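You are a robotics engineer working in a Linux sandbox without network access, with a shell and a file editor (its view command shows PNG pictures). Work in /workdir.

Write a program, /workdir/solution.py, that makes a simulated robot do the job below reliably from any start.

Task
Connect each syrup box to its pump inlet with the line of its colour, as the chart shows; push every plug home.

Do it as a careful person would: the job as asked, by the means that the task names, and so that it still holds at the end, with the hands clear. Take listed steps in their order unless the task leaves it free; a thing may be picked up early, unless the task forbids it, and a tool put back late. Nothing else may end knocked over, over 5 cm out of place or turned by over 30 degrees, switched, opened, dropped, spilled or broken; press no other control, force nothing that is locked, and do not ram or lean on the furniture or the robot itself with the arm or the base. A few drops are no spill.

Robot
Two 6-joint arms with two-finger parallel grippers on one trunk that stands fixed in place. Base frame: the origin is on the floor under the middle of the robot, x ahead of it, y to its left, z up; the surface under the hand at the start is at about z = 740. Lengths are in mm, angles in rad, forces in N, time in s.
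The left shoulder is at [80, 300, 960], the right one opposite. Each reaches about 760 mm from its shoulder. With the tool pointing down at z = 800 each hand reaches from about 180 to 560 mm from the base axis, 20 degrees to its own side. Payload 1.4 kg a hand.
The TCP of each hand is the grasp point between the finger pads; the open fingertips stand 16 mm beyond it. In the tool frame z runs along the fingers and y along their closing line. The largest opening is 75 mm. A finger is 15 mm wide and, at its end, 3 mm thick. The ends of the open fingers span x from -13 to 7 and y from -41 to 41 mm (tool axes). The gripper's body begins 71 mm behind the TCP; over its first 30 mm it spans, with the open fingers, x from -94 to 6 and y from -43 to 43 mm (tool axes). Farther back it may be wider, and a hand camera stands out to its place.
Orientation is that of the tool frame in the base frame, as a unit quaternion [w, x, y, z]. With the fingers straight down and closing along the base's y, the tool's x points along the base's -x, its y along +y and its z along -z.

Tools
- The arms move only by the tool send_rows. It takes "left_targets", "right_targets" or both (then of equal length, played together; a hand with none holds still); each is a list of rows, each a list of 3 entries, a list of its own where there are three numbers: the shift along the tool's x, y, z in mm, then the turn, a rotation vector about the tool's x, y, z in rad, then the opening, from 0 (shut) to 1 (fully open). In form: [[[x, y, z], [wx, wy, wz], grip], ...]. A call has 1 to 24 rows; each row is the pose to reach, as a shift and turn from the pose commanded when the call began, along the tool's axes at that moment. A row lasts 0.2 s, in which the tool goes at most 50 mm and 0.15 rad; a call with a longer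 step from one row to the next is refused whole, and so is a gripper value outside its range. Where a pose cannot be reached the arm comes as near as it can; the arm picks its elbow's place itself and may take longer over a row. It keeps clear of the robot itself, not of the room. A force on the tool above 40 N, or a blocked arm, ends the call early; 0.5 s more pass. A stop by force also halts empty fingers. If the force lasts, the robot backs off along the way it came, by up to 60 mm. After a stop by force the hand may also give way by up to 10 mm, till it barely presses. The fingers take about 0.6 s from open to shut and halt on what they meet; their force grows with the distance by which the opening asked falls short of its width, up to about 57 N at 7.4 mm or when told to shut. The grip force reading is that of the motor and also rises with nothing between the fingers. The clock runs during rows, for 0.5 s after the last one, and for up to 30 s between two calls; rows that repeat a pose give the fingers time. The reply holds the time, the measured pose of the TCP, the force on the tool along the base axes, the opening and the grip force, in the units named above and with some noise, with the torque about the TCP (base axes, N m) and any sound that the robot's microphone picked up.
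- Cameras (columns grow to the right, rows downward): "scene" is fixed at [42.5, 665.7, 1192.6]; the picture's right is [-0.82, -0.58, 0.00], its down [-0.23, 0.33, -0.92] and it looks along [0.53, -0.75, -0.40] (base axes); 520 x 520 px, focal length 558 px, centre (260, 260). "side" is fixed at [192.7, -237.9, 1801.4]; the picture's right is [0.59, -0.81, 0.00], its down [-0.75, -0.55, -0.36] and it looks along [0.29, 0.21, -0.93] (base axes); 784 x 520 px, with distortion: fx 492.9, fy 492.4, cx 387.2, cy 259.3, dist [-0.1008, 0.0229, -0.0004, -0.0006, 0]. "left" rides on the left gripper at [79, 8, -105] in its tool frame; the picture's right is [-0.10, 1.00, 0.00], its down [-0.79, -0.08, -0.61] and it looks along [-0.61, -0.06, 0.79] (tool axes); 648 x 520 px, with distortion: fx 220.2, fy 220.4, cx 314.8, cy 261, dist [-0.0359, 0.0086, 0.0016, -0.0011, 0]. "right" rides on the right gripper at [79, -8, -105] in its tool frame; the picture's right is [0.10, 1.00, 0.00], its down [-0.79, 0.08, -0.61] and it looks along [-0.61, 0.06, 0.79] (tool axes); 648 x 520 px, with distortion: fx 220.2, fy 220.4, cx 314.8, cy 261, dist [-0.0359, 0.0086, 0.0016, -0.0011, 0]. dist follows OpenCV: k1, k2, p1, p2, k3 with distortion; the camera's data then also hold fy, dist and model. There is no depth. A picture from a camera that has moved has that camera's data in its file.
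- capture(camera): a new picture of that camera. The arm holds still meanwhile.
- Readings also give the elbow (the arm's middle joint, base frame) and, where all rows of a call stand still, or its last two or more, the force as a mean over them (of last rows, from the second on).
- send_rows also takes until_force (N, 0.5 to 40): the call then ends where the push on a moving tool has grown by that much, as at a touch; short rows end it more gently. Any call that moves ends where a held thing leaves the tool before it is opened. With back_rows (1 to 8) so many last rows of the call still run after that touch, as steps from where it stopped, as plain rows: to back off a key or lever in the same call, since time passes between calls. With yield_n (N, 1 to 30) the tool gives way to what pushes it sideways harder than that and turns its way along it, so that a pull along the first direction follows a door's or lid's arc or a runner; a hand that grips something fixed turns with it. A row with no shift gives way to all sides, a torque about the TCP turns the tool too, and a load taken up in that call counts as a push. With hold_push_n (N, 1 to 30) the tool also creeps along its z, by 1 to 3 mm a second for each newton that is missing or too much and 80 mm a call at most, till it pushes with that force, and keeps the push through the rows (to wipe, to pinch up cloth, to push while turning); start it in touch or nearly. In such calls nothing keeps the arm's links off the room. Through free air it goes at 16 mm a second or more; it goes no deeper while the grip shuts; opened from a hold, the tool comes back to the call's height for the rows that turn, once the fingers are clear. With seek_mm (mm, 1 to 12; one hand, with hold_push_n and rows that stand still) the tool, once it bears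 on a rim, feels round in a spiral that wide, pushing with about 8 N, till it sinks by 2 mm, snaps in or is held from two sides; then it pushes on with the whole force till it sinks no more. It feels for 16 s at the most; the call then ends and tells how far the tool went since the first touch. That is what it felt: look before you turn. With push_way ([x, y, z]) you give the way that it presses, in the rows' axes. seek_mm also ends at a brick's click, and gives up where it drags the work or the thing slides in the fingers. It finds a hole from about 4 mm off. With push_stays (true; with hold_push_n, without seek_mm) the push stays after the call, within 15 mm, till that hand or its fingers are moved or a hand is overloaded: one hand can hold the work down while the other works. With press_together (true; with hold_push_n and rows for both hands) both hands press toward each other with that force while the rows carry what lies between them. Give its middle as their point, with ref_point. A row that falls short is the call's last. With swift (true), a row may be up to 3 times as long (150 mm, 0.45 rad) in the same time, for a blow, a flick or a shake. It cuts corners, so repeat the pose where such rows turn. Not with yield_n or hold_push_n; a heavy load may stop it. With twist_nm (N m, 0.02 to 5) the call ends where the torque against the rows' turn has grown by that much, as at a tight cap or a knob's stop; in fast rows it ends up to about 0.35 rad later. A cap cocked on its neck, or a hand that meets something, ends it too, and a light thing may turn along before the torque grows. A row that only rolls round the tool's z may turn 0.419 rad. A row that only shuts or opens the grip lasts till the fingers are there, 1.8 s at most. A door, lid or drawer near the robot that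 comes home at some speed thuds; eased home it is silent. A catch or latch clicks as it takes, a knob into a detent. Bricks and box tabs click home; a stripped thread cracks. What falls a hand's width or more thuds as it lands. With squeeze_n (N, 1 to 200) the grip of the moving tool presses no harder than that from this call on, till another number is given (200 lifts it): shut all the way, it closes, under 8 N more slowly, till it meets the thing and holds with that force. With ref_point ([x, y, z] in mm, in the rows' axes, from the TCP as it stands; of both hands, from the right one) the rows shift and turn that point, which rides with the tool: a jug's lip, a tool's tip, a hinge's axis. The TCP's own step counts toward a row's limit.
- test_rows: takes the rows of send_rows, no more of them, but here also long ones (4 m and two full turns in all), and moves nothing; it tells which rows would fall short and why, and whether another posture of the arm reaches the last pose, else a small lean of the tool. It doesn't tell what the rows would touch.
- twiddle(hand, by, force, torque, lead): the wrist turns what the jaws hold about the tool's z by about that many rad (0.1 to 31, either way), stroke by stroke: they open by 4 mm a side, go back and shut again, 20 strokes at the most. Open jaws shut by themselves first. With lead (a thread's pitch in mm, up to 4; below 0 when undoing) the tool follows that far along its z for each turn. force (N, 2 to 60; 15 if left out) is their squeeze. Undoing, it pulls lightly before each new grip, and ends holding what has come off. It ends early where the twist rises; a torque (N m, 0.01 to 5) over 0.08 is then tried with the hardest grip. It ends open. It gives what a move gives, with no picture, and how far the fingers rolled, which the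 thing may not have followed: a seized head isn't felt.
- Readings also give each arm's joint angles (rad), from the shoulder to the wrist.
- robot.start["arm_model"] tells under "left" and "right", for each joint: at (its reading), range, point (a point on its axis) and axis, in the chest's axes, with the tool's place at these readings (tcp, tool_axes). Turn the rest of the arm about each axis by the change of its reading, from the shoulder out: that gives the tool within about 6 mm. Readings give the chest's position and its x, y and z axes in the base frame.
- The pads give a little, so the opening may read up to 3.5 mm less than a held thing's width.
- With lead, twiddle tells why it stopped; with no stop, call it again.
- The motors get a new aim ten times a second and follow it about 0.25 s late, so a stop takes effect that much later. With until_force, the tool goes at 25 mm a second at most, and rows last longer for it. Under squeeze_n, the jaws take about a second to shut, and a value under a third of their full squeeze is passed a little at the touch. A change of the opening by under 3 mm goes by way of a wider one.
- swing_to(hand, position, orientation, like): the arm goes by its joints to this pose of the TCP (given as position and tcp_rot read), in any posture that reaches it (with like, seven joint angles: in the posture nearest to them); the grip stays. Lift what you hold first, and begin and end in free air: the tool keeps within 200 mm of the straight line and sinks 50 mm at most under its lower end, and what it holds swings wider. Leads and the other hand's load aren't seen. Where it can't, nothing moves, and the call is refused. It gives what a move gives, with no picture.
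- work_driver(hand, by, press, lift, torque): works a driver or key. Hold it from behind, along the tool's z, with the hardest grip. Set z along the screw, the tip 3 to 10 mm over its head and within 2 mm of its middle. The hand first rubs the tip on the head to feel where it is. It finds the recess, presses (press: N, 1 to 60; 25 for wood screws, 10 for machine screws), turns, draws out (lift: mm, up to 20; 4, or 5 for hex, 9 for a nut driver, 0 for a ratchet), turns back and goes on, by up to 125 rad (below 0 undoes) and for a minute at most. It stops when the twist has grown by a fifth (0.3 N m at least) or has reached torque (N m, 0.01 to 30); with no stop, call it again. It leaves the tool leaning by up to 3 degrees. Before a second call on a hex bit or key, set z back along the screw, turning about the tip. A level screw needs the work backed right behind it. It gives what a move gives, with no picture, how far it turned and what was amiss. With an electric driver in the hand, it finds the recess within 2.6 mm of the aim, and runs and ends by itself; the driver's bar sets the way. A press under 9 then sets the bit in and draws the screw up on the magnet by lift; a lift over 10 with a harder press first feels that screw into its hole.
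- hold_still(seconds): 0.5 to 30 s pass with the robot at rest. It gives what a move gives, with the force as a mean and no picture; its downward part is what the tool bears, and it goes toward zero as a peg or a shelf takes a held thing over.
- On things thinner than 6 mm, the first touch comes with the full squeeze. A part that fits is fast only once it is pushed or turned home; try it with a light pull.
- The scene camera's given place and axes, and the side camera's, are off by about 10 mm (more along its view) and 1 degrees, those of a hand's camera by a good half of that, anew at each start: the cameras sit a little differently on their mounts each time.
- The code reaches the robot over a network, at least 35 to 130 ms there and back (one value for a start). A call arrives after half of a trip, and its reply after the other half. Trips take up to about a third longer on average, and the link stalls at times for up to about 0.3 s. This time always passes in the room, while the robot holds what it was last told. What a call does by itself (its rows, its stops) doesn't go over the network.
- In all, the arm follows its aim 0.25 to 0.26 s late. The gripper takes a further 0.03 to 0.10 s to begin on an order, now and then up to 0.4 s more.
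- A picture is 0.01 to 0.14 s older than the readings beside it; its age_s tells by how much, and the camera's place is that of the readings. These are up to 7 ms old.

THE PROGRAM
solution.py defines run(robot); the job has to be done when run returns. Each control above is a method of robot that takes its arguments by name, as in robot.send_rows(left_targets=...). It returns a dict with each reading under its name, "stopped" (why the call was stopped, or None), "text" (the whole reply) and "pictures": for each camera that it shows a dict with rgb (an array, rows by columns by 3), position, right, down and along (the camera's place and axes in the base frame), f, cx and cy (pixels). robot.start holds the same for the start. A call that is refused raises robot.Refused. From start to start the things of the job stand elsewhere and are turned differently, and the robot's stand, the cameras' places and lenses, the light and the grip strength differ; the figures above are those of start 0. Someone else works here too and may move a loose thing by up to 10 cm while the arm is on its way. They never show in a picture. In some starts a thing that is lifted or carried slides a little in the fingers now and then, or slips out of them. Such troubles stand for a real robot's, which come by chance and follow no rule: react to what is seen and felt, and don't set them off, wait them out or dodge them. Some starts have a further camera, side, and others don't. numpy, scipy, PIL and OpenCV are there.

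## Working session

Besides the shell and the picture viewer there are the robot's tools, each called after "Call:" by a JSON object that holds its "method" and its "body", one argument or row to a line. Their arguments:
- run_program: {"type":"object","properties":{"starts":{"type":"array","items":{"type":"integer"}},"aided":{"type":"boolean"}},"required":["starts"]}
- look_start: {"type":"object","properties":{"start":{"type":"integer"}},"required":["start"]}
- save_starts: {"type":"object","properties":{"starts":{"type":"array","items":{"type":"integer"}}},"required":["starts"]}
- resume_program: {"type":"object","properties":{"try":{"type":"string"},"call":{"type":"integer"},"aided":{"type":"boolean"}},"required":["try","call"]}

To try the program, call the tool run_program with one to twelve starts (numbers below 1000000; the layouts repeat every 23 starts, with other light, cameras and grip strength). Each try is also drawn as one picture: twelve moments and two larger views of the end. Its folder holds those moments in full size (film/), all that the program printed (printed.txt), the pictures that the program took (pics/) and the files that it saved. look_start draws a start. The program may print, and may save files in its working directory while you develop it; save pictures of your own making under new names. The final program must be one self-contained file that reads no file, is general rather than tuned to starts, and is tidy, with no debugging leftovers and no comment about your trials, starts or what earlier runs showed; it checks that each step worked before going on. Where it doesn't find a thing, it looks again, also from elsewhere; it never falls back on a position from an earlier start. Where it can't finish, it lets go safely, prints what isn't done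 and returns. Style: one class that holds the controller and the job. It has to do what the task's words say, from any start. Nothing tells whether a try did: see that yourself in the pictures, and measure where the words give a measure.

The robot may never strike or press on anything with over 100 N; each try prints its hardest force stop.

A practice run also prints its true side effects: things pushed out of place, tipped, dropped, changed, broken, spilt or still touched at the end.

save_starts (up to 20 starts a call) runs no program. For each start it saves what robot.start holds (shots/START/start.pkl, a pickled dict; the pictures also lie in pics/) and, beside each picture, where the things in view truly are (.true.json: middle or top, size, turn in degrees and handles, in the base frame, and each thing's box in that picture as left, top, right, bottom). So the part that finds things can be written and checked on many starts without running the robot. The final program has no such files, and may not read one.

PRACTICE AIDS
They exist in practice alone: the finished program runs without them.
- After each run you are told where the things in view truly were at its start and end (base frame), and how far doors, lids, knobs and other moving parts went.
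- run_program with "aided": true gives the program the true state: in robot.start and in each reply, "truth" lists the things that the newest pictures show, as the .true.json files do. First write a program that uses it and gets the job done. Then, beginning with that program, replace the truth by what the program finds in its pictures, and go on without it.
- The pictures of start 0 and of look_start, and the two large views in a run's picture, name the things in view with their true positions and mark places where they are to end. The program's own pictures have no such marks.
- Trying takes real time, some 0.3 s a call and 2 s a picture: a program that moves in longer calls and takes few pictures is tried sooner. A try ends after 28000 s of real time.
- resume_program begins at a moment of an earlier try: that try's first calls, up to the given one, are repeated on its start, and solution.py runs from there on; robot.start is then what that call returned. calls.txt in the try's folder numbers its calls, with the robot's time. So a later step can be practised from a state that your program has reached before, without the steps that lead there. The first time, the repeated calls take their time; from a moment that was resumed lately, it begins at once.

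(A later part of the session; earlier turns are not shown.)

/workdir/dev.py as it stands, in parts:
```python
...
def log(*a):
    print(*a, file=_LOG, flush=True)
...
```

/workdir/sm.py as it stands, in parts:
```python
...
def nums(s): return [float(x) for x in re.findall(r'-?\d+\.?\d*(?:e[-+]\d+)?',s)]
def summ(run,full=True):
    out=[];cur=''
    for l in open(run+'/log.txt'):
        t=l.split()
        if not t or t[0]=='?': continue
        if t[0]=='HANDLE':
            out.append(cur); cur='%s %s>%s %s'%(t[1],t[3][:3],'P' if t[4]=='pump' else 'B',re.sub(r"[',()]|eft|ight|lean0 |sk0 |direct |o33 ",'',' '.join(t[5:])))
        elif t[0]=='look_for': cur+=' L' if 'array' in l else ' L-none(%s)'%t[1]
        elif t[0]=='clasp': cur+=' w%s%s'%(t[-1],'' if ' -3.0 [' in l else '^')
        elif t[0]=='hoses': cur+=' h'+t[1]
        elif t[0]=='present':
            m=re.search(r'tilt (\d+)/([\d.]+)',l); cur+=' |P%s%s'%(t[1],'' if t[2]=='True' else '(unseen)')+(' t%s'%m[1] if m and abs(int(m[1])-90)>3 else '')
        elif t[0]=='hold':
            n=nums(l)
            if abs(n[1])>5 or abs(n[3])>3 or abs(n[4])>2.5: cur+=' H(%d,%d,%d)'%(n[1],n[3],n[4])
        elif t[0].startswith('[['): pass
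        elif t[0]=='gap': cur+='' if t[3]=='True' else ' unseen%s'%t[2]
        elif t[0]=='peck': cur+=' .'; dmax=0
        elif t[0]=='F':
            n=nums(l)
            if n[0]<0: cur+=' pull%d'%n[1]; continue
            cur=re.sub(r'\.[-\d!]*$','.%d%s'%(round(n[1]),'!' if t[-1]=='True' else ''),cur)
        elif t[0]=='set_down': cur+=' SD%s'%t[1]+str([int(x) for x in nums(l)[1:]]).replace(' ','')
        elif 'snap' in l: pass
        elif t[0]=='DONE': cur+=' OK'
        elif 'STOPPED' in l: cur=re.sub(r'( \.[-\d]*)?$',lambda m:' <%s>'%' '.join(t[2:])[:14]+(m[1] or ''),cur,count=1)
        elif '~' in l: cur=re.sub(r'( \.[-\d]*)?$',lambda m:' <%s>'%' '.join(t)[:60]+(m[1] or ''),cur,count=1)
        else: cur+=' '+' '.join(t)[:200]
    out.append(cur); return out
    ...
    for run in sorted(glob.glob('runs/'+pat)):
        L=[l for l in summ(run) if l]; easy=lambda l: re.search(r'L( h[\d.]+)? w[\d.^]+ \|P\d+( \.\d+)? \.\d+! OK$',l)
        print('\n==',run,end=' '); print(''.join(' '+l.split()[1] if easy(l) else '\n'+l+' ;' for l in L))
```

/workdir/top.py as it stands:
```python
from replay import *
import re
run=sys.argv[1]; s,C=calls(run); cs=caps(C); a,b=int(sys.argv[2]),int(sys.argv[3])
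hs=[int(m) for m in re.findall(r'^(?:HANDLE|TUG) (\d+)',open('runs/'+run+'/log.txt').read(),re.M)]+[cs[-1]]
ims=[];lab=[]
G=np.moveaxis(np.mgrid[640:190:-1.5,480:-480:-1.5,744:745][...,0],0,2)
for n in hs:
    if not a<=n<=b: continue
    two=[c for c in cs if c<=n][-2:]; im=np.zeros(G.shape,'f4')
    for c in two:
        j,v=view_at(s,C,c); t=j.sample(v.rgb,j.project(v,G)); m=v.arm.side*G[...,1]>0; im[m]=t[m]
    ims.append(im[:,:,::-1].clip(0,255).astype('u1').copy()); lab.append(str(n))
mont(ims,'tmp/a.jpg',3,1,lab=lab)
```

Call:
{"method": "run_program", "body": {
  "starts": [29,30,31,32,35,37,38,39,42,43,44,64]
}}

```text
start 29: the program ran to its end; ended at 643 s after 428 calls; force stops 0; side effects: none; picture: runs/019_start29/film.png
truly, at the start (base frame, mm): red line middle [368.0, -71.0, 744.0]; red plug middle [368.0, 231.0, 749.0], turned 180.0 degrees; red plug middle [369.0, -373.0, 749.0], turned 1.0 degrees; yellow line middle [453.0, 20.0, 744.0]; yellow plug middle [459.0, 322.0, 749.0], turned -1.0 degrees; yellow plug middle [444.0, -282.0, 749.0], turned 178.0 degrees; blue line middle [282.0, -110.0, 744.0]; blue plug middle [292.0, 192.0, 749.0], turned 6.0 degrees; blue plug middle [273.0, -412.0, 749.0], turned 1.0 degrees; orange line middle [397.0, 20.0, 744.0]; orange plug middle [398.0, 322.0, 749.0], turned 0.0 degrees; orange plug middle [394.0, -282.0, 749.0], turned 179.0 degrees; green line middle [316.0, 31.0, 744.0]; green plug middle [318.0, 333.0, 749.0], turned 179.0 degrees; green plug middle [316.0, -271.0, 749.0], turned 0.0 degrees; tonic syrup box middle [570.0, -135.0, 807.0], turned -90.0 degrees
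truly, at the end (base frame, mm): red line middle [386.0, 160.0, 768.0]; red plug middle [483.0, 385.0, 785.0], turned -90.0 degrees; red plug middle [483.0, 62.0, 785.0], turned 90.0 degrees; yellow line middle [365.0, 90.0, 759.0]; yellow plug middle [483.0, 260.0, 785.0], turned -95.0 degrees; yellow plug middle [483.0, 16.0, 785.0], turned -98.0 degrees; blue line middle [339.0, 9.0, 763.0]; blue plug middle [483.0, 154.0, 785.0], turned 90.0 degrees; blue plug middle [483.0, -135.0, 785.0], turned 90.0 degrees; orange line middle [361.0, -55.0, 759.0]; orange plug middle [483.0, 108.0, 785.0], turned -89.0 degrees; orange plug middle [483.0, -260.0, 785.0], turned -90.0 degrees; green line middle [371.0, -167.0, 766.0]; green plug middle [483.0, -30.0, 785.0], turned 88.0 degrees; green plug middle [483.0, -385.0, 785.0], turned -92.0 degrees; mango syrup box middle [571.0, -260.0, 807.0], turned -90.0 degrees
Every plug snapped home.

start 30: the program ran to its end; ended at 567 s after 389 calls; force stops 0; side effects: none; picture: runs/019_start30/film.png
truly, at the start (base frame, mm): red line middle [367.0, 85.0, 744.0]; red plug middle [368.0, 387.0, 749.0], turned 179.0 degrees; red plug middle [368.0, -217.0, 749.0], turned 1.0 degrees; yellow line middle [450.0, 209.0, 744.0]; yellow plug middle [465.0, 511.0, 749.0], turned -2.0 degrees; yellow plug middle [434.0, -92.0, 749.0], turned 177.0 degrees; blue line middle [293.0, 26.0, 744.0]; blue plug middle [274.0, 328.0, 749.0], turned 9.0 degrees; blue plug middle [313.0, -275.0, 749.0], turned 5.0 degrees; orange line middle [407.0, 110.0, 744.0]; orange plug middle [403.0, 412.0, 749.0], turned 1.0 degrees; orange plug middle [407.0, -192.0, 749.0], turned 180.0 degrees; green line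 middle [304.0, 147.0, 744.0]; green plug middle [288.0, 449.0, 749.0], turned -177.0 degrees; green plug middle [321.0, -155.0, 749.0], turned 4.0 degrees; ginger syrup box middle [561.0, -299.0, 807.0], turned -100.0 degrees
truly, at the end (base frame, mm): red line middle [377.0, 265.0, 764.0]; red plug middle [483.0, 485.0, 785.0], turned 94.0 degrees; red plug middle [483.0, 162.0, 785.0], turned 91.0 degrees; yellow line middle [360.0, 213.0, 759.0]; yellow plug middle [483.0, 360.0, 785.0], turned -148.0 degrees; yellow plug middle [483.0, 116.0, 785.0], turned -101.0 degrees; blue line middle [353.0, 140.0, 761.0]; blue plug middle [483.0, 254.0, 785.0], turned -38.0 degrees; blue plug middle [483.0, -35.0, 785.0], turned -95.0 degrees; orange line middle [379.0, 65.0, 759.0]; orange plug middle [483.0, 209.0, 785.0], turned 90.0 degrees; orange plug middle [482.0, -160.0, 784.0], turned -98.0 degrees; green line middle [385.0, -45.0, 773.0]; green plug middle [483.0, 71.0, 785.0], turned 88.0 degrees; green plug middle [476.0, -285.0, 785.0], turned 82.0 degrees; ginger syrup box middle [563.0, -299.0, 807.0], turned -100.0 degrees
Every plug snapped home.

start 31: the program ran to its end; ended at 566 s after 395 calls; force stops 0; side effects: none; picture: runs/019_start31/film.png
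truly, at the start (base frame, mm): red line middle [367.0, -115.0, 744.0]; red plug middle [368.0, 187.0, 749.0], turned 179.0 degrees; red plug middle [368.0, -417.0, 749.0], turned 1.0 degrees; yellow line middle [442.0, -127.0, 744.0]; yellow plug middle [440.0, 175.0, 749.0], turned 1.0 degrees; yellow plug middle [443.0, -429.0, 749.0], turned 180.0 degrees; blue line middle [276.0, -128.0, 744.0]; blue plug middle [282.0, 174.0, 749.0], turned 6.0 degrees; blue plug middle [270.0, -430.0, 749.0], turned 1.0 degrees; orange line middle [420.0, 16.0, 744.0]; orange plug middle [423.0, 318.0, 749.0], turned 0.0 degrees; orange plug middle [414.0, -286.0, 749.0], turned 179.0 degrees; green line middle [318.0, -103.0, 744.0]; green plug middle [320.0, 199.0, 749.0], turned 179.0 degrees; green plug middle [317.0, -405.0, 749.0], turned 0.0 degrees; tonic syrup box middle [570.0, -235.0, 807.0], turned -90.0 degrees
truly, at the end (base frame, mm): red line middle [380.0, 61.0, 770.0]; red plug middle [483.0, 284.0, 785.0], turned -89.0 degrees; red plug middle [483.0, -38.0, 785.0], turned 90.0 degrees; yellow line middle [360.0, 11.0, 759.0]; yellow plug middle [483.0, 160.0, 785.0], turned -90.0 degrees; yellow plug middle [483.0, -84.0, 785.0], turned 91.0 degrees; blue line middle [339.0, -93.0, 760.0]; blue plug middle [483.0, 54.0, 785.0], turned -83.0 degrees; blue plug middle [483.0, -235.0, 785.0], turned -90.0 degrees; orange line middle [371.0, -141.0, 761.0]; orange plug middle [483.0, 8.0, 785.0], turned 80.0 degrees; orange plug middle [483.0, -360.0, 785.0], turned -90.0 degrees; green line middle [371.0, -262.0, 766.0]; green plug middle [483.0, -130.0, 785.0], turned 88.0 degrees; green plug middle [481.0, -480.0, 785.0], turned 90.0 degrees; cola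 syrup box middle [571.0, 285.0, 807.0], turned -90.0 degrees
Every plug snapped home.

start 32: the program ran to its end; ended at 737 s after 495 calls; force stops 3, the hardest at 40 N; side effects: none; picture: runs/019_start32/film.png
truly, at the start (base frame, mm): red line middle [455.0, -146.0, 744.0]; red plug middle [410.0, 152.0, 749.0], turned -173.0 degrees; red plug middle [498.0, -444.0, 749.0], turned 5.0 degrees; yellow line middle [479.0, -93.0, 747.0]; yellow plug middle [521.0, 207.0, 749.0], turned -12.0 degrees; yellow plug middle [453.0, -393.0, 749.0], turned 171.0 degrees; blue line middle [334.0, -20.0, 744.0]; blue plug middle [345.0, 281.0, 749.0], turned 5.0 degrees; blue plug middle [323.0, -322.0, 749.0], turned 0.0 degrees; orange line middle [490.0, 37.0, 744.0]; orange plug middle [460.0, 338.0, 749.0], turned 5.0 degrees; orange plug middle [517.0, -263.0, 749.0], turned -175.0 degrees; green line middle [366.0, -118.0, 744.0]; green plug middle [367.0, 185.0, 749.0], turned 179.0 degrees; green plug middle [367.0, -419.0, 749.0], turned 1.0 degrees; tonic syrup box middle [620.0, -185.0, 807.0], turned -90.0 degrees
truly, at the end (base frame, mm): red line middle [445.0, 97.0, 766.0]; red plug middle [525.0, 336.0, 785.0], turned 105.0 degrees; red plug middle [533.0, 12.0, 785.0], turned 90.0 degrees; yellow line middle [412.0, 26.0, 761.0]; yellow plug middle [533.0, 210.0, 785.0], turned -89.0 degrees; yellow plug middle [533.0, -34.0, 785.0], turned 95.0 degrees; blue line middle [405.0, -7.0, 761.0]; blue plug middle [533.0, 104.0, 785.0], turned -83.0 degrees; blue plug middle [533.0, -185.0, 785.0], turned -91.0 degrees; orange line middle [436.0, -80.0, 762.0]; orange plug middle [533.0, 58.0, 785.0], turned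 75.0 degrees; orange plug middle [533.0, -310.0, 785.0], turned -91.0 degrees; green line middle [416.0, -224.0, 760.0]; green plug middle [533.0, -80.0, 785.0], turned 88.0 degrees; green plug middle [532.0, -435.0, 784.0], turned -97.0 degrees; cola syrup box middle [610.0, 359.0, 807.0], turned -76.0 degrees
Every plug snapped home.

start 35: the program ran to its end; ended at 599 s after 397 calls; force stops 0; side effects: none; picture: runs/019_start35/film.png
truly, at the start (base frame, mm): red line middle [400.0, 6.0, 744.0]; red plug middle [442.0, 304.0, 749.0], turned 172.0 degrees; red plug middle [361.0, -292.0, 749.0], turned -6.0 degrees; yellow line middle [458.0, -188.0, 744.0]; yellow plug middle [454.0, 114.0, 749.0], turned 1.0 degrees; yellow plug middle [461.0, -490.0, 749.0], turned -180.0 degrees; blue line middle [298.0, -193.0, 744.0]; blue plug middle [301.0, 109.0, 749.0], turned 10.0 degrees; blue plug middle [296.0, -495.0, 749.0], turned 3.0 degrees; orange line middle [400.0, -94.0, 745.0]; orange plug middle [384.0, 199.0, 749.0], turned -15.0 degrees; orange plug middle [396.0, -387.0, 749.0], turned 152.0 degrees; green line middle [329.0, -106.0, 744.0]; green plug middle [343.0, 196.0, 749.0], turned 177.0 degrees; green plug middle [315.0, -408.0, 749.0], turned -2.0 degrees; tonic syrup box middle [570.0, -235.0, 807.0], turned -90.0 degrees
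truly, at the end (base frame, mm): red line middle [400.0, 51.0, 764.0]; red plug middle [480.0, 288.0, 785.0], turned -85.0 degrees; red plug middle [483.0, -38.0, 785.0], turned -90.0 degrees; yellow line middle [355.0, -15.0, 758.0]; yellow plug middle [483.0, 160.0, 785.0], turned -89.0 degrees; yellow plug middle [483.0, -84.0, 785.0], turned 92.0 degrees; blue line middle [355.0, -59.0, 762.0]; blue plug middle [483.0, 54.0, 785.0], turned -82.0 degrees; blue plug middle [483.0, -235.0, 785.0], turned -91.0 degrees; orange line middle [387.0, -129.0, 761.0]; orange plug middle [483.0, 8.0, 785.0], turned -90.0 degrees; orange plug middle [483.0, -360.0, 785.0], turned -91.0 degrees; green line middle [376.0, -263.0, 760.0]; green plug middle [483.0, -130.0, 785.0], turned 88.0 degrees; green plug middle [483.0, -485.0, 785.0], turned 100.0 degrees; cola syrup box middle [569.0, 293.0, 807.0], turned -87.0 degrees
Every plug snapped home.

start 37: the program ran to its end; ended at 854 s after 555 calls; force stops 0; side effects: none; picture: runs/019_start37/film.png
truly, at the start (base frame, mm): red line middle [443.0, -119.0, 746.0]; red plug middle [430.0, 177.0, 749.0], turned -166.0 degrees; red plug middle [416.0, -415.0, 749.0], turned 179.0 degrees; yellow line middle [503.0, -130.0, 744.0]; yellow plug middle [501.0, 173.0, 749.0], turned 1.0 degrees; yellow plug middle [503.0, -432.0, 749.0], turned 180.0 degrees; blue line middle [340.0, -96.0, 744.0]; blue plug middle [343.0, 206.0, 749.0], turned 7.0 degrees; blue plug middle [337.0, -398.0, 749.0], turned 2.0 degrees; orange line middle [471.0, 2.0, 750.0]; orange plug middle [393.0, 282.0, 749.0], turned 9.0 degrees; orange plug middle [447.0, -281.0, 749.0], turned 157.0 degrees; green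 line middle [474.0, -23.0, 747.0]; green plug middle [452.0, 267.0, 749.0], turned -164.0 degrees; green plug middle [379.0, -294.0, 749.0], turned -32.0 degrees; cola syrup box middle [620.0, 285.0, 807.0], turned -90.0 degrees
truly, at the end (base frame, mm): red line middle [420.0, 71.0, 770.0]; red plug middle [533.0, 284.0, 785.0], turned -90.0 degrees; red plug middle [533.0, -38.0, 785.0], turned -91.0 degrees; yellow line middle [397.0, 5.0, 756.0]; yellow plug middle [533.0, 160.0, 785.0], turned 90.0 degrees; yellow plug middle [533.0, -84.0, 785.0], turned 90.0 degrees; blue line middle [388.0, -79.0, 761.0]; blue plug middle [533.0, 54.0, 785.0], turned -90.0 degrees; blue plug middle [533.0, -235.0, 785.0], turned -89.0 degrees; orange line middle [440.0, -201.0, 764.0]; orange plug middle [533.0, 8.0, 785.0], turned -88.0 degrees; orange plug middle [533.0, -361.0, 785.0], turned -89.0 degrees; green line middle [446.0, -253.0, 761.0]; green plug middle [533.0, -130.0, 785.0], turned -90.0 degrees; green plug middle [532.0, -490.0, 785.0], turned -92.0 degrees; cola syrup box middle [621.0, 285.0, 807.0], turned -90.0 degrees
Every plug snapped home.

start 38: the program ran to its end; ended at 692 s after 436 calls; force stops 1, the hardest at 40 N; side effects: none; picture: runs/019_start38/film.png
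truly, at the start (base frame, mm): red line middle [312.0, 140.0, 745.0]; red plug middle [303.0, 441.0, 749.0], turned 176.0 degrees; red plug middle [364.0, -156.0, 749.0], turned 7.0 degrees; yellow line middle [472.0, -41.0, 745.0]; yellow plug middle [468.0, 261.0, 749.0], turned 0.0 degrees; yellow plug middle [449.0, -340.0, 749.0], turned 171.0 degrees; blue line middle [354.0, 143.0, 744.0]; blue plug middle [395.0, 441.0, 749.0], turned -10.0 degrees; blue plug middle [294.0, -151.0, 749.0], turned 174.0 degrees; orange line middle [456.0, 95.0, 744.0]; orange plug middle [452.0, 397.0, 749.0], turned 180.0 degrees; orange plug middle [484.0, -205.0, 749.0], turned 4.0 degrees; green line middle [298.0, 45.0, 745.0]; green plug middle [278.0, 346.0, 749.0], turned 6.0 degrees; green plug middle [327.0, -255.0, 749.0], turned -178.0 degrees; syrup pump unit middle [570.0, 113.0, 800.0], turned -90.0 degrees
truly, at the end (base frame, mm): red line middle [359.0, 238.0, 768.0]; red plug middle [483.0, 435.0, 785.0], turned 91.0 degrees; red plug middle [483.0, 112.0, 785.0], turned 90.0 degrees; yellow line middle [365.0, 126.0, 760.0]; yellow plug middle [483.0, 310.0, 785.0], turned -90.0 degrees; yellow plug middle [483.0, 66.0, 785.0], turned 92.0 degrees; blue line middle [352.0, 80.0, 763.0]; blue plug middle [483.0, 205.0, 785.0], turned -89.0 degrees; blue plug middle [482.0, -88.0, 785.0], turned 91.0 degrees; orange line middle [357.0, -6.0, 759.0]; orange plug middle [483.0, 159.0, 785.0], turned 89.0 degrees; orange plug middle [483.0, -210.0, 785.0], turned 90.0 degrees; green line middle [358.0, -135.0, 763.0]; green plug middle [483.0, 21.0, 785.0], turned -84.0 degrees; green plug middle [483.0, -342.0, 785.0], turned -90.0 degrees; ginger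 syrup box middle [571.0, -342.0, 807.0], turned -90.0 degrees
Every plug snapped home.

start 39: the program ran to its end; ended at 699 s after 475 calls; force stops 1, the hardest at 41 N; side effects: none; picture: runs/019_start39/film.png
truly, at the start (base frame, mm): red line middle [419.0, 33.0, 745.0]; red plug middle [482.0, 325.0, 749.0], turned 160.0 degrees; red plug middle [418.0, -267.0, 749.0], turned 1.0 degrees; yellow line middle [495.0, 92.0, 744.0]; yellow plug middle [498.0, 394.0, 749.0], turned 3.0 degrees; yellow plug middle [490.0, -210.0, 749.0], turned 179.0 degrees; blue line middle [345.0, 66.0, 744.0]; blue plug middle [345.0, 368.0, 749.0], turned 8.0 degrees; blue plug middle [346.0, -236.0, 749.0], turned 3.0 degrees; orange line middle [438.0, 161.0, 744.0]; orange plug middle [405.0, 461.0, 749.0], turned 4.0 degrees; orange plug middle [443.0, -139.0, 749.0], turned 170.0 degrees; green line middle [382.0, 65.0, 744.0]; green plug middle [382.0, 367.0, 749.0], turned 179.0 degrees; green plug middle [382.0, -237.0, 749.0], turned 1.0 degrees; syrup pump unit middle [620.0, 112.0, 800.0], turned -90.0 degrees
truly, at the end (base frame, mm): red line middle [446.0, 208.0, 765.0]; red plug middle [533.0, 441.0, 785.0], turned -89.0 degrees; red plug middle [533.0, 112.0, 785.0], turned 90.0 degrees; yellow line middle [402.0, 151.0, 759.0]; yellow plug middle [533.0, 310.0, 785.0], turned 86.0 degrees; yellow plug middle [533.0, 66.0, 785.0], turned 89.0 degrees; blue line middle [405.0, 96.0, 762.0]; blue plug middle [533.0, 205.0, 785.0], turned -89.0 degrees; blue plug middle [533.0, -85.0, 785.0], turned -91.0 degrees; orange line middle [441.0, 26.0, 764.0]; orange plug middle [533.0, 159.0, 785.0], turned -90.0 degrees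; orange plug middle [533.0, -210.0, 785.0], turned 89.0 degrees; green line middle [424.0, -121.0, 759.0]; green plug middle [533.0, 21.0, 785.0], turned 88.0 degrees; green plug middle [533.0, -341.0, 785.0], turned 94.0 degrees; lemon syrup box middle [621.0, 310.0, 807.0], turned -90.0 degrees
Every plug snapped home.

start 42: the program ran to its end; ended at 610 s after 397 calls; force stops 0; side effects: none; picture: runs/019_start42/film.png
truly, at the start (base frame, mm): red line middle [465.0, -194.0, 744.0]; red plug middle [420.0, 105.0, 749.0], turned -172.0 degrees; red plug middle [512.0, -492.0, 749.0], turned 9.0 degrees; yellow line middle [479.0, -64.0, 745.0]; yellow plug middle [486.0, 237.0, 749.0], turned -10.0 degrees; yellow plug middle [518.0, -363.0, 749.0], turned -166.0 degrees; blue line middle [345.0, -65.0, 744.0]; blue plug middle [345.0, 237.0, 749.0], turned 6.0 degrees; blue plug middle [345.0, -367.0, 749.0], turned 2.0 degrees; orange line middle [491.0, 10.0, 744.0]; orange plug middle [471.0, 310.0, 749.0], turned -5.0 degrees; orange plug middle [517.0, -290.0, 749.0], turned -177.0 degrees; green line middle [399.0, -48.0, 744.0]; green plug middle [408.0, 254.0, 749.0], turned 178.0 degrees; green plug middle [391.0, -350.0, 749.0], turned -1.0 degrees; tonic syrup box middle [620.0, -185.0, 807.0], turned -90.0 degrees
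truly, at the end (base frame, mm): red line middle [392.0, 162.0, 762.0]; red plug middle [528.0, 342.0, 785.0], turned 97.0 degrees; red plug middle [533.0, 12.0, 785.0], turned 90.0 degrees; yellow line middle [441.0, 18.0, 767.0]; yellow plug middle [533.0, 212.0, 785.0], turned 90.0 degrees; yellow plug middle [533.0, -34.0, 785.0], turned 91.0 degrees; blue line middle [393.0, -16.0, 760.0]; blue plug middle [533.0, 104.0, 785.0], turned -87.0 degrees; blue plug middle [533.0, -185.0, 785.0], turned -92.0 degrees; orange line middle [449.0, -76.0, 760.0]; orange plug middle [533.0, 58.0, 785.0], turned 90.0 degrees; orange plug middle [533.0, -310.0, 785.0], turned -90.0 degrees; green line middle [402.0, -255.0, 759.0]; green plug middle [533.0, -80.0, 785.0], turned 86.0 degrees; green plug middle [533.0, -435.0, 785.0], turned 90.0 degrees; mango syrup box middle [621.0, -310.0, 807.0], turned -90.0 degrees
Every plug snapped home.

start 43: the program ran to its end; ended at 548 s after 379 calls; force stops 0; side effects: none; picture: runs/019_start43/film.png
truly, at the start (base frame, mm): red line middle [417.0, 35.0, 744.0]; red plug middle [418.0, 337.0, 749.0], turned 179.0 degrees; red plug middle [418.0, -267.0, 749.0], turned 1.0 degrees; yellow line middle [488.0, 35.0, 744.0]; yellow plug middle [488.0, 337.0, 749.0], turned 1.0 degrees; yellow plug middle [488.0, -267.0, 749.0], turned 179.0 degrees; blue line middle [345.0, 35.0, 744.0]; blue plug middle [345.0, 337.0, 749.0], turned 6.0 degrees; blue plug middle [345.0, -267.0, 749.0], turned 2.0 degrees; orange line middle [454.0, 137.0, 744.0]; orange plug middle [431.0, 437.0, 749.0], turned 1.0 degrees; orange plug middle [436.0, -161.0, 749.0], turned 163.0 degrees; green line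 middle [382.0, 65.0, 744.0]; green plug middle [382.0, 367.0, 749.0], turned 179.0 degrees; green plug middle [382.0, -237.0, 749.0], turned 1.0 degrees; cola syrup box middle [592.0, 452.0, 807.0], turned -80.0 degrees
truly, at the end (base frame, mm): red line middle [427.0, 212.0, 763.0]; red plug middle [526.0, 441.0, 785.0], turned -82.0 degrees; red plug middle [533.0, 112.0, 785.0], turned -86.0 degrees; yellow line middle [463.0, 120.0, 758.0]; yellow plug middle [533.0, 310.0, 785.0], turned 90.0 degrees; yellow plug middle [533.0, 66.0, 785.0], turned 91.0 degrees; blue line middle [405.0, 88.0, 759.0]; blue plug middle [533.0, 204.0, 785.0], turned -53.0 degrees; blue plug middle [533.0, -85.0, 785.0], turned -94.0 degrees; orange line middle [428.0, 15.0, 761.0]; orange plug middle [533.0, 159.0, 785.0], turned -90.0 degrees; orange plug middle [533.0, -210.0, 785.0], turned -90.0 degrees; green line middle [429.0, -107.0, 768.0]; green plug middle [533.0, 21.0, 785.0], turned 88.0 degrees; green plug middle [526.0, -338.0, 784.0], turned 142.0 degrees; ginger syrup box middle [614.0, -339.0, 807.0], turned -91.0 degrees
Every plug snapped home.

start 44: the program ran to its end; ended at 585 s after 388 calls; force stops 0; side effects: none; picture: runs/019_start44/film.png
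truly, at the start (base frame, mm): red line middle [367.0, -15.0, 744.0]; red plug middle [368.0, 287.0, 749.0], turned 179.0 degrees; red plug middle [368.0, -317.0, 749.0], turned 1.0 degrees; yellow line middle [468.0, 13.0, 744.0]; yellow plug middle [469.0, 316.0, 749.0], turned 0.0 degrees; yellow plug middle [465.0, -289.0, 749.0], turned 179.0 degrees; blue line middle [294.0, -1.0, 744.0]; blue plug middle [297.0, 301.0, 749.0], turned 7.0 degrees; blue plug middle [291.0, -303.0, 749.0], turned 2.0 degrees; orange line middle [423.0, 15.0, 744.0]; orange plug middle [428.0, 317.0, 749.0], turned -1.0 degrees; orange plug middle [415.0, -287.0, 749.0], turned 178.0 degrees; green line middle [336.0, 81.0, 744.0]; green plug middle [358.0, 382.0, 749.0], turned 175.0 degrees; green plug middle [314.0, -220.0, 749.0], turned -4.0 degrees; cola syrup box middle [570.0, 385.0, 807.0], turned -90.0 degrees
truly, at the end (base frame, mm): red line middle [377.0, 166.0, 763.0]; red plug middle [483.0, 385.0, 785.0], turned 91.0 degrees; red plug middle [483.0, 62.0, 785.0], turned 92.0 degrees; yellow line middle [415.0, 92.0, 758.0]; yellow plug middle [483.0, 260.0, 785.0], turned 107.0 degrees; yellow plug middle [483.0, 17.0, 785.0], turned 90.0 degrees; blue line middle [364.0, 32.0, 760.0]; blue plug middle [483.0, 154.0, 785.0], turned -85.0 degrees; blue plug middle [483.0, -135.0, 785.0], turned -95.0 degrees; orange line middle [374.0, -42.0, 758.0]; orange plug middle [483.0, 109.0, 785.0], turned 88.0 degrees; orange plug middle [483.0, -260.0, 785.0], turned -99.0 degrees; green line middle [384.0, -155.0, 769.0]; green plug middle [483.0, -29.0, 785.0], turned 88.0 degrees; green plug middle [479.0, -390.0, 785.0], turned -147.0 degrees; lemon syrup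 box middle [571.0, 260.0, 807.0], turned -90.0 degrees
Every plug snapped home.

start 64: the program ran to its end; ended at 1335 s after 787 calls; force stops 1, the hardest at 40 N; side effects: none; picture: runs/019_start64/film.png
truly, at the start (base frame, mm): red line middle [376.0, -122.0, 746.0]; red plug middle [357.0, 178.0, 750.0], turned -3.0 degrees; red plug middle [395.0, -423.0, 749.0], turned -178.0 degrees; yellow line middle [453.0, -104.0, 744.0]; yellow plug middle [460.0, 198.0, 749.0], turned -1.0 degrees; yellow plug middle [443.0, -406.0, 749.0], turned 178.0 degrees; blue line middle [286.0, -64.0, 744.0]; blue plug middle [293.0, 238.0, 749.0], turned 6.0 degrees; blue plug middle [280.0, -366.0, 749.0], turned 1.0 degrees; orange line middle [415.0, 49.0, 744.0]; orange plug middle [429.0, 351.0, 749.0], turned -4.0 degrees; orange plug middle [438.0, -249.0, 749.0], turned -165.0 degrees; green line middle [360.0, -26.0, 745.0]; green plug middle [387.0, 274.0, 749.0], turned 173.0 degrees; green plug middle [341.0, -326.0, 749.0], turned -5.0 degrees; tonic syrup box middle [570.0, -185.0, 807.0], turned -90.0 degrees
truly, at the end (base frame, mm): red line middle [403.0, 101.0, 778.0]; red plug middle [481.0, 339.0, 785.0], turned -87.0 degrees; red plug middle [483.0, 12.0, 785.0], turned -96.0 degrees; yellow line middle [425.0, -103.0, 753.0]; yellow plug middle [454.0, 58.0, 749.0], turned -159.0 degrees; yellow plug middle [483.0, -35.0, 785.0], turned 133.0 degrees; blue line middle [354.0, -30.0, 757.0]; blue plug middle [483.0, 104.0, 785.0], turned -89.0 degrees; blue plug middle [483.0, -185.0, 785.0], turned -91.0 degrees; orange line middle [357.0, -118.0, 760.0]; orange plug middle [483.0, 58.0, 785.0], turned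 85.0 degrees; orange plug middle [483.0, -311.0, 785.0], turned 92.0 degrees; green line middle [394.0, -180.0, 772.0]; green plug middle [482.0, -79.0, 785.0], turned -89.0 degrees; green plug middle [473.0, -421.0, 785.0], turned -110.0 degrees; ginger syrup box middle [557.0, -449.0, 807.0], turned -108.0 degrees
Not done: yellow line not home in its box
```

```bash
cd /workdir && python3 - <<'E'
s=open('sm.py').read()
s=s.replace("        elif t[0]=='hoses'","        elif t[0]=='hard': cur+=''\n        elif 'STOPPED' in l and 'blocked' in l: pass\n        elif t[0]=='astray': cur+=(' a%d,%d'%tuple(nums(l)[1:3]) if max(map(abs,nums(l)[1:3]))>8 else '')\n        elif t[0]=='hoses'")
s=s.replace(r"( \.\d+)? \.\d+! OK$",r"( \.\d*){0,3} \.\d+! OK$").replace("' '.join(t[2:])[:14]","'F40'")
open('sm.py','w').write(s)
E
python3 sm.py '019*' | cut -c1-330
```

```text
== runs/019_start29 
30 blu>P r 1 40 0.0 L h20.0 w16.2 |P43(unseen) |P46(unseen) INSERT FAILED 46 SD46[336,160,749,85,16] ; gre>P yel>P red>P ora>P
197 blu>P r 1 40 0.0 L h10.0 w16.8^ |P210 .2 pull-17 |P226 .16! OK ; blu>B ora>B gre>B yel>B
393 red>B l 1 40 0.0 L w16.6 |P405 . .13! OK END 643.2 [] ;

== runs/019_start30  blu>P gre>P yel>P blu>B red>P ora>P
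247 yel>B l 1 40 lean-20 0.7 L w16.3 |P258 H(0,-4,0) . .13! OK ; red>B ora>B
356 gre>B r 1 40 0.0 L w16.3 |P368 .14! OK END 566.9 [] ;

== runs/019_start31  blu>P gre>P yel>P red>P ora>P blu>B ora>B yel>B gre>B
360 red>B l 1 40 lean10 sk-13 o35 0.8 L w16.0 |P372 .16! OK END 566.3 [] ;

== runs/019_start32 
31 blu>P l 1 40 sk-13 o35 0.4 L w16.2 |P42 H(6,-1,0) . .14! OK ;
63 blu>B r 1 40 0.0 L w16.5 |P75 H(6,0,0) .3 . .13! OK ;
102 gre>P r 1 40 0.0 L w16.6 |P116 H(-2,-4,0) . .3 <F40> .2 pull-8 |P144 INSERT FAILED 145 SD145[353,180,749,61,16] ; gre>P red>P yel>P
267 gre>B r 1 40 0.0 L <F40> w16.5 |P281 H(0,3,0) .4 .3 .3 .3 .3 <F40> .13! OK ; ora>P yel>B ora>B
440 red>B r 1 25 relay 3.5 L w16.4 SD448[413,180,749,63,16] ;
461 red>B l 1 40 0.0 L w16.4 |P472 . .20! OK END 736.5 [] ;

== runs/019_start35  yel>P gre>P blu>P blu>B ora>P red>P ora>B gre>B
303 red>B l 1 40 lean-10 0.3 L w16.2 |P315 .4 . .25! OK TUG 346 yellow [478.28 194.39 749.01] (array([456., 142., 740.]), 'left', 0.4, -0.3) hose -3 0.96 width 4.0 [-105.38 -0. -0. ] ;
364 yel>B l 1 40 sk-13 o35 0.4 L w16.5 |P376 .13! OK END 599.1 [] ;

== runs/019_start37 
29 blu>P r 1 40 0.0 L PICK FAILED ;
37 blu>P r 1 40 2.5 L PICK FAILED ;
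45 yel>P r 1 40 lean20 0.7 L w16.4 |P58 H(0,-4,0) . .14! OK ; red>P
114 ora>P l 1 40 sk-26 o39 0.9 L w16.4 |P127 . .3 .3 .3 .3 .14! OK ;
168 blu>P l -1 25 relay 4.0 L w16.7 SD175[366,200,749,57,16] ;
185 gre>P l 1 10 relay 3.8 L w16.8 SD193[367,100,749,-137,16] ;
210 gre>P l 1 25 relay 3.5 L w16.7 SD218[387,-160,749,-53,16] ;
232 gre>P r 1 40 sk13 o35 0.4 L h12.0 w16.4^ |P242 H(0,6,0) H(0,0,9) . . .4 .4 . .1 pull-8 |P272 INSERT FAILED 273 SD273[367,-220,749,-55,16] ; gre>P
316 blu>P l -1 25 relay 4.0 L w17.0 SD323[407,160,749,54,17] ; gre>B yel>B blu>P blu>B
469 ora>B r 1 40 lean10 0.3 L h17.0 w16.4 |P482 H(0,-4,0) .16! OK ;
503 red>B r 1 25 relay 3.5 L h10.0 w16.3^ SD511[430,120,749,57,16] ;
522 red>B l 1 40 sk-13 o35 0.4 L h10.0 w16.2^ |P533 H(0,0,-3) . . .12! OK END 853.9 [] ;

== runs/019_start38  gre>P ora>P yel>P
134 blu>P l 1 40 0.0 L w16.8 |P146(unseen) |P149 .16! OK ;
171 blu>B l 1 40 0.0 L h10.0 w16.3^ |P184 . <F40> .2 pull-1 INSERT FAILED 206 ; red>P red>B ora>B blu>B yel>B
383 gre>B l 1 25 relay 3.5 L h19.0 w16.6 SD391[351,-200,749,-50,16] ;
402 gre>B r 1 40 sk13 o35 0.4 L w16.5 |P414 .28! OK END 691.6 [] ;

== runs/019_start39  blu>P gre>P yel>P ora>P blu>B
215 red>P r 1 25 relay 3.5 L w16.5 SD223[470,-160,749,-33,16] ; red>P gre>B
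307 yel>B l 1 40 lean-20 0.7 L w16.5 |P319 H(0,-3,0) .3 .13! OK ;
347 red>B l 1 40 0.0 L w16.5 |P359 H(0,4,0) .3 .3 .4 <#392 ~ stopped (left hand): the arm was blocked; the command> <F40> .15 pull14 INSERT FAILED 401 ;
406 red>B push_home at 0.9166666666666666 [-1.27 -1.41 -1.56] ;
423 ora>B l 1 25 relay 3.5 L w16.5 SD431[455,-120,749,-65,16] ;
443 ora>B r 1 40 sk26 o39 0.9 L w16.6 |P455 .13! OK END 699.2 [] ;

== runs/019_start42  blu>P blu>B red>P ora>P yel>P gre>P
237 ora>B r 1 40 lean20 sk13 o35 1.1 L w15.9 |P249 H(0,3,0) H(0,-5,0) .14! OK ; gre>B yel>B
340 red>B r 1 25 relay 3.5 L h10.0 w16.6^ SD348[444,140,749,54,16] ;
359 red>B l 1 40 sk-26 o39 0.9 L h10.0 w16.8^ |P371 . .37! OK END 609.7 [] ;

== runs/019_start43  blu>P blu>B yel>P gre>P ora>P red>P yel>B red>B ora>B
341 gre>B r 1 40 0.0 L w16.4 |P352 .4 .30! OK END 547.7 [] ;

== runs/019_start44  blu>P blu>B ora>P yel>P gre>P red>P yel>B red>B ora>B
355 gre>B r 1 40 sk-13 o35 0.4 L w16.2 |P367 .27! OK END 584.5 [] ;

== runs/019_start64 
30 blu>P l 1 40 lean10 sk-13 o35 0.8 L w16.4 |P42 H(0,6,0) H(6,-1,10) . <F40> .8 pull-17 |P73 H(0,-6,0) INSERT FAILED 74 SD74[285,220,749,56,16] ;
85 blu>P l 1 40 0.0 L w16.2 |P96 H(0,5,0) H(6,-7,-1) . .4 .13! OK ; ora>P blu>B yel>P red>P gre>P ora>B
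345 gre>B r 1 40 0.0 L w16.3 |P358 .20! OK TUG 381 yellow [428.69 64.94 748.93] (array([356., -90., 740.]), 'left', 0.4, 0) hose -6 0.75 width 3.4 [-85.6 -55.09 -3.15] held back 0.3333333333333333 [14.8 7.53 -2.86] TUG 396 yellow [437.39 45.11 748.87] (array([ 360., -116., 740.]), 'left', 0.4, 0) hose 16 0.82 width 3.7 [-67.82 -
410 red>B r 1 25 relay 3.5 L h11.0 w16.3^ SD418[325,120,749,36,16] ;
429 red>B l 1 40 sk-26 o39 0.9 L w16.5 |P442 a-15,-2 a-12,-1 .1 .19! OK TUG 475 yellow [436.79 44.77 748.83] (array([358., -32., 740.]), 'left', 0.4, 0) hose -4 0.8 width 9.2 [-83.89 -0. -0. ] held back 0.4 [22.46 -1.28 0.83] TUG 489 yellow [434.42 45.1 748.84] (array([338., -72., 740.]), 'left', 0.0, 0) hose 0 0.0 TUG 497 yello
594 yel>B l -1 40 lean20 o26 relay 5.5 L PICK FAILED TUG 609 yellow [ 472. -120.17 748.95] (array([ 412., -180., 740.]), 'right', 0.4, 0.3) hose 19 0.61 TUG 624 yellow [ 471.89 -119.41 748.99] (array([340., -98., 740.]), 'left', 0.4, 0) hose 0 0.0 TUG 644 yellow [ 382. -180. 740.] (array([340., -68., 740.]), 'left', 0.0, 0) hose
656 yel>B l -1 40 lean20 o26 relay 8.0 L PICK FAILED TUG 671 yellow [439.52 16.33 749.05] (array([ 368., -142., 740.]), 'left', 0.4, 0) hose 18 0.4 TUG 687 yellow [ 470.89 -117.04 749.07] (array([ 408., -182., 740.]), 'right', 0.4, 0.3) hose 0 0.0 TUG 702 yellow [443.63 24.88 748.97] (array([ 340., -100., 740.]), 'left', 0.4, 0)
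```

```bash
cd /workdir && python3 top.py 018_start64 80 500 && grep -A3 "^TUG" runs/019_start64/log.txt | grep -v "^--" | grep -v '   ?' | sed -E 's/ +/ /g' | cut -c1-110 | paste -sd' ' | sed 's/ TUG/\nTUG/g' ; python3 top.py 019_start64 80 500
```

```text
Traceback (most recent call last):
  File "/workdir/top.py", line 3, in <module>
    run=sys.argv[1]; s,C=calls(run); cs=caps(C); a,b=int(sys.argv[2]),int(sys.argv[3])
                         ~~~~~^^^^^
  File "/workdir/replay.py", line 11, in calls
    f=open(glob.glob('/workdir/runs/%s/calls.pkl'%run)[0],'rb'); start=pickle.load(f); C={}
           ~~~~~~~~~~~~~~~~~~~~~~~~~~~~~~~~~~~~~~~~~~~^^^
IndexError: list index out of range
```

View /workdir/tmp/a.jpg

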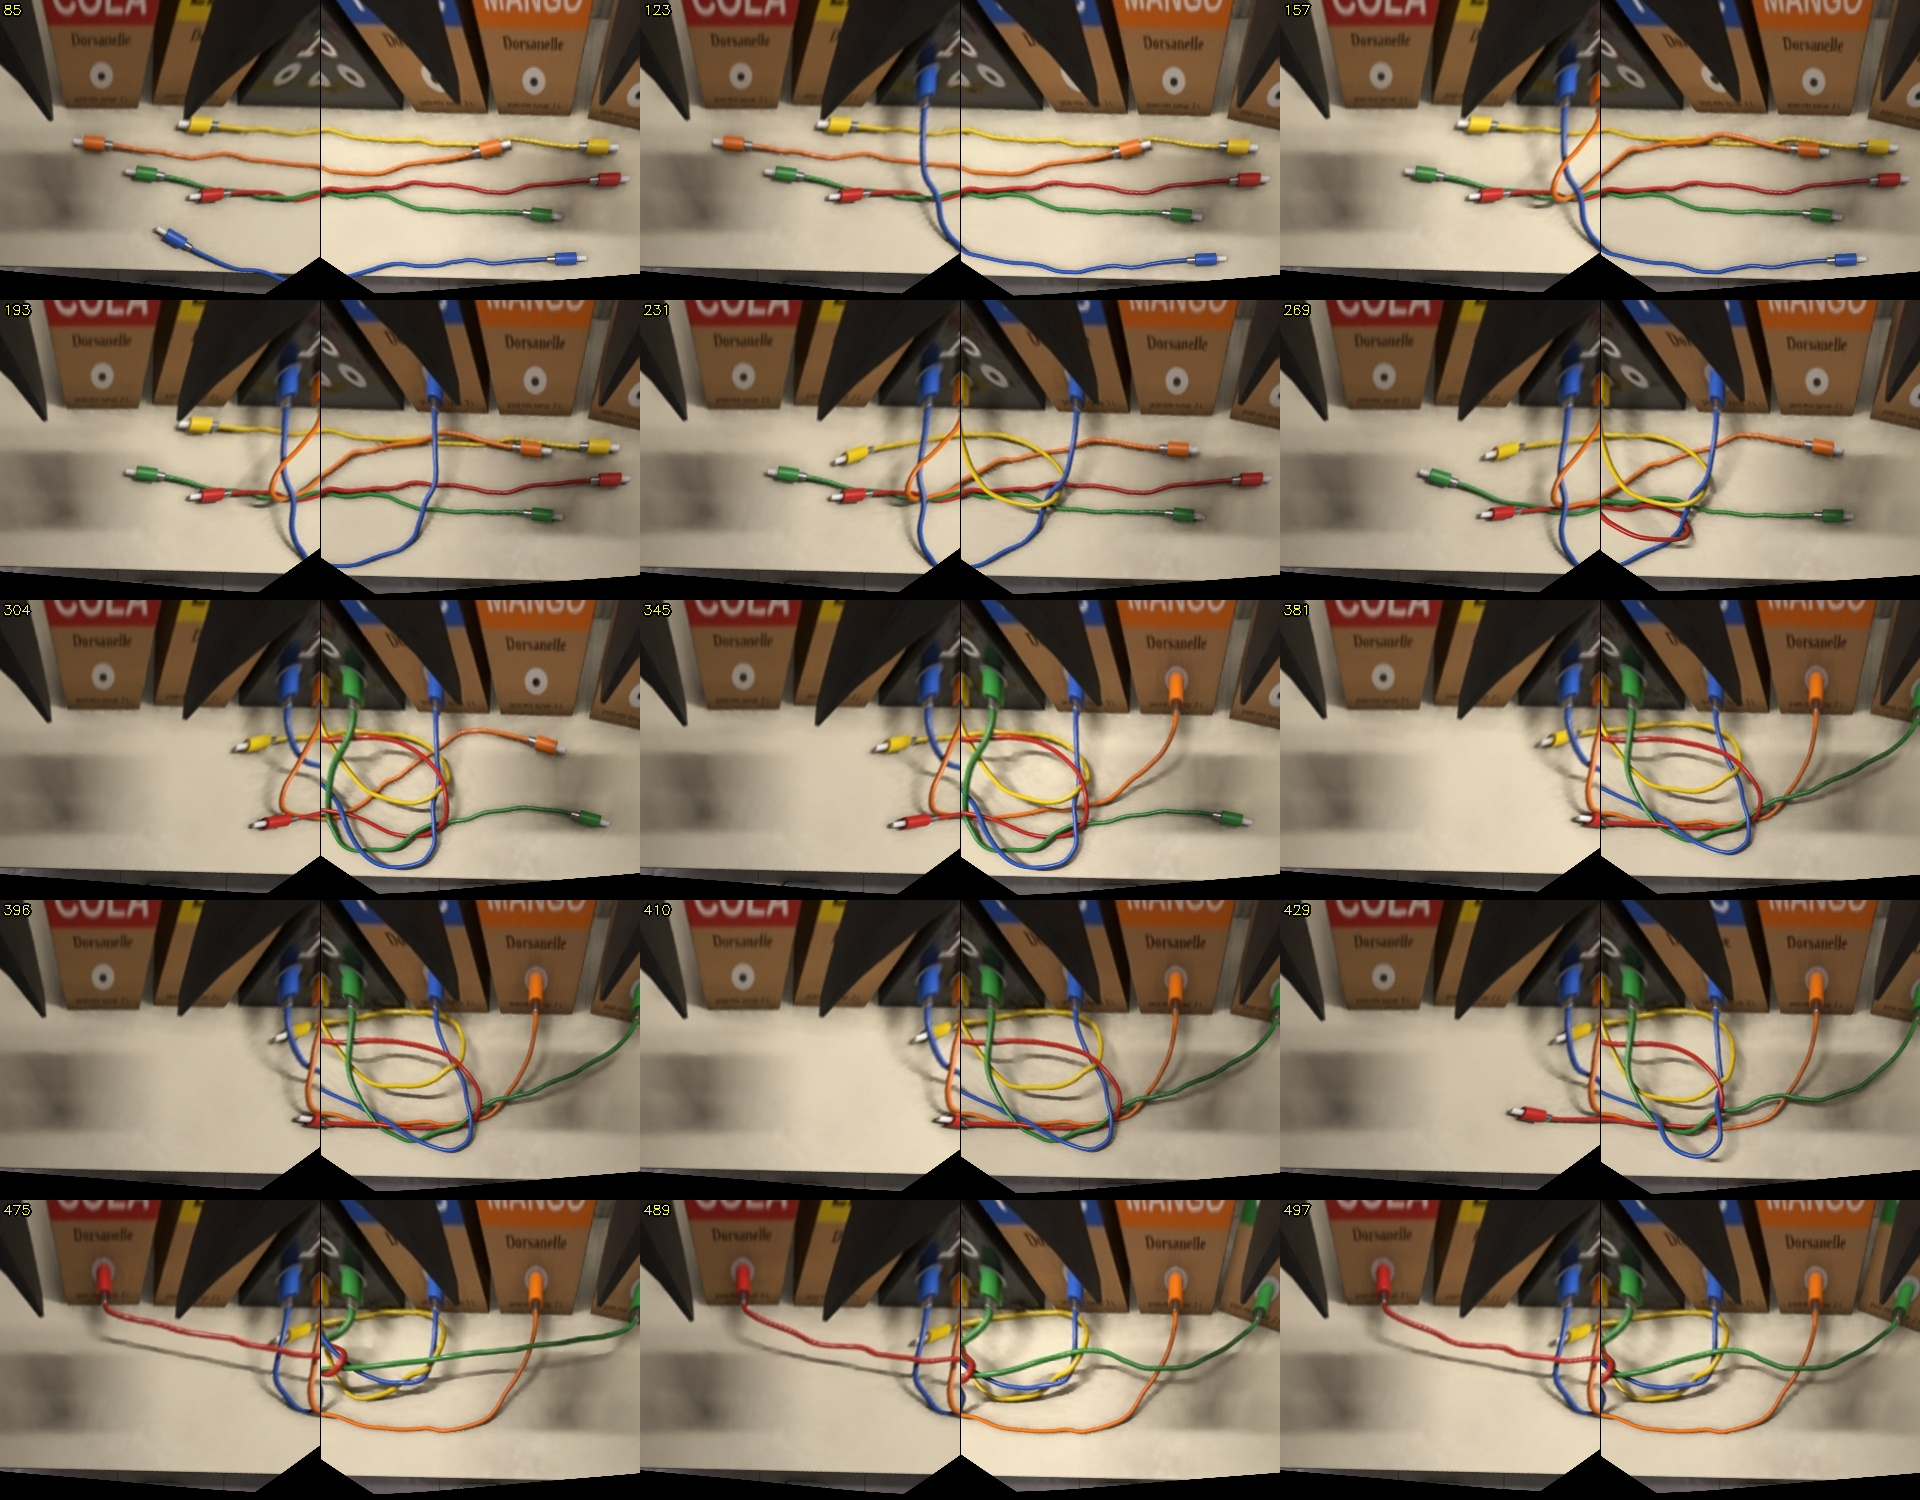

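```bash
cd /workdir && cat > t_ord.py <<'E'
import re,glob,sys,numpy as np
from t_sd import nums
col=sys.argv[1]
for run in sorted(sum((glob.glob('runs/'+p) for p in sys.argv[2:]),[])):
    o=[];last=None;cur=None;prev=''
    for l in open(run+'/log.txt'):
        t=l.split()
        if not t: continue
        if t[0].startswith('[['): n=nums(l); row,py=n[15],n[16]
        if t[0]=='?' and t[1]==col and t[2]==col: n=nums(l); cur=(round(row-n[0]),round(n[1]-py),int(n[3]))
        if t[0]=='HANDLE':
            if cur and(last is None or np.abs(np.subtract(cur,last)).max()>12): o.append('%s%s'%(prev,str(cur).replace(' ','')));last=cur
            elif prev: o.append(prev)
            prev=t[3][0]+('P' if t[4]=='pump' else 'B')
            if t[3]==col and t[4]==col: break
    print(run[5:8],run[14:],*o)
E
python3 t_ord.py blue '015*' '016*' '018*' '019*' | awk 'NF>4'; echo; python3 t_ord.py yellow '018*' '019*'
```

```text
015 1 (202,-328,-87) bP yP yB oP
015 16 (188,-353,-87) bP gP yP oP
015 6 bP gB(226,-404,-83) gP yP oP(228,-395,-100)
015 7 (182,-437,-86) gP bP(188,-416,-78) yP
015 8 (212,-397,-89) bP gP yP oB
016 11 bP gP yP oP rP gB gB gB(85,106,-162) yB(88,-10,12) rB bP oP oB oB
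016 18 bP oP yP rP gP oB oB oB oB yB yB yB gB gB gB rB rB rB rB(208,-334,-120)
016 26 (177,-476,-88) bP(182,-421,-85) yP(183,-379,-83) rP oP gB gP gP(183,-396,-60)
018 24 (205,-326,-89) bP yP oP
018 25 (210,-376,-90) bP gP yP rP
018 41 (225,-373,-93) bP(227,-359,-90) oP
018 49 (176,-477,-88) bP(177,-431,-86) bP(182,-416,-81) yP rP(187,-391,-76)
018 56 (229,-428,-92) bP bP(231,-410,-91)
019 29 (232,-468,-93) bP(224,-415,-69) gP yP rP oP bP(236,-362,-79)
019 30 (179,-440,-83) bP(183,-426,-84) gP yP(185,-396,-84)
019 31 (211,-397,-89) bP gP yP rP oP
019 35 (185,-460,-88) yP gP bP(193,-416,-84)
019 37 (203,-361,-89) bP bP yP rP oP bP gP gP(220,-355,-83) gP gP bP gB yB bP
019 38 (205,-258,-97) gP oP yP bP
019 39 (188,-352,-87) bP gP yP oP
019 64 (232,-382,-92) bP bP oP

018 24 (55,252,90) bP yP(95,303,118) oP bB gP rP rP
018 25 (48,253,90) bP gP yP(46,329,116) rP bB oP(30,360,81) gP oB(38,335,70)
018 28 (58,219,91) bP bB rP yP(73,225,119) gP oP(71,198,108)
018 34 (74,180,91) bP bB yP(94,167,113) gP oP(99,146,116) rP oB(83,110,106) gB
018 36 (36,176,90) bP bB oP yP(67,163,93) gP yP(108,142,112) rP gB oB(97,118,106) rB
018 40 (53,229,88) bP bB gP yP(29,270,95) oP rP(30,274,76) gB(113,269,105)
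018 41 (33,185,90) bP oP bB yP(74,165,108) rP(67,145,105) gP(61,123,104) oB gB rB
018 45 (48,243,91) bP bB yP(48,306,118) gP(32,338,103) rP oP(35,313,86)
018 46 (65,171,75) bP bB yP(92,273,86) oP rP gP gP(78,267,103) gP gP gP gP gP gP gP gP
018 49 (47,228,93) bP bP yP(93,330,115) rP bB oP gP gP gP
018 50 (64,175,92) bP bB yP(73,204,120) rP gP oP gP oB(68,163,99) gB
018 56 (39,224,89) bP bP bB yP(36,227,114) oP(29,259,74) rP gP oB
019 29 (31,259,87) bP gP yP(28,271,108) rP(12,298,92) oP(6,303,71) bP bB oB gB
019 30 (33,345,86) bP gP yP(35,356,103) bB rP oP(27,374,73)
019 31 (63,209,94) bP gP yP(67,213,123) rP oP bB oB(51,226,61)
019 32 (26,192,75) bP bB gP gP rP yP(37,199,94) gB oP(26,206,72)
019 35 (46,150,95) yP(49,153,116) gP bP bB oP(18,214,74) rP oB gB rB(108,225,91)
019 37 (49,209,92) bP bP yP rP oP bP gP(58,197,55) gP gP gP bP gB(68,137,68)
019 38 (23,147,86) gP oP yP(24,166,106) bP(6,195,83) bB rP rB oB(12,202,68) bB
019 39 (54,278,94) bP gP yP(49,298,117) oP bB rP rP gB(40,317,79)
019 42 (54,223,77) bP bB rP oP yP(90,212,105) gP oB(91,180,89) gB
019 43 (59,222,90) bP bB yP(96,251,107) gP oP rP
019 44 (30,250,89) bP bB oP yP(61,308,105) gP rP
019 64 (33,183,80) bP bP oP bB yP(82,153,109) rP(76,138,107) gP(65,92,102) oB gB(48,34,107) rB rB(45,7,99)
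```

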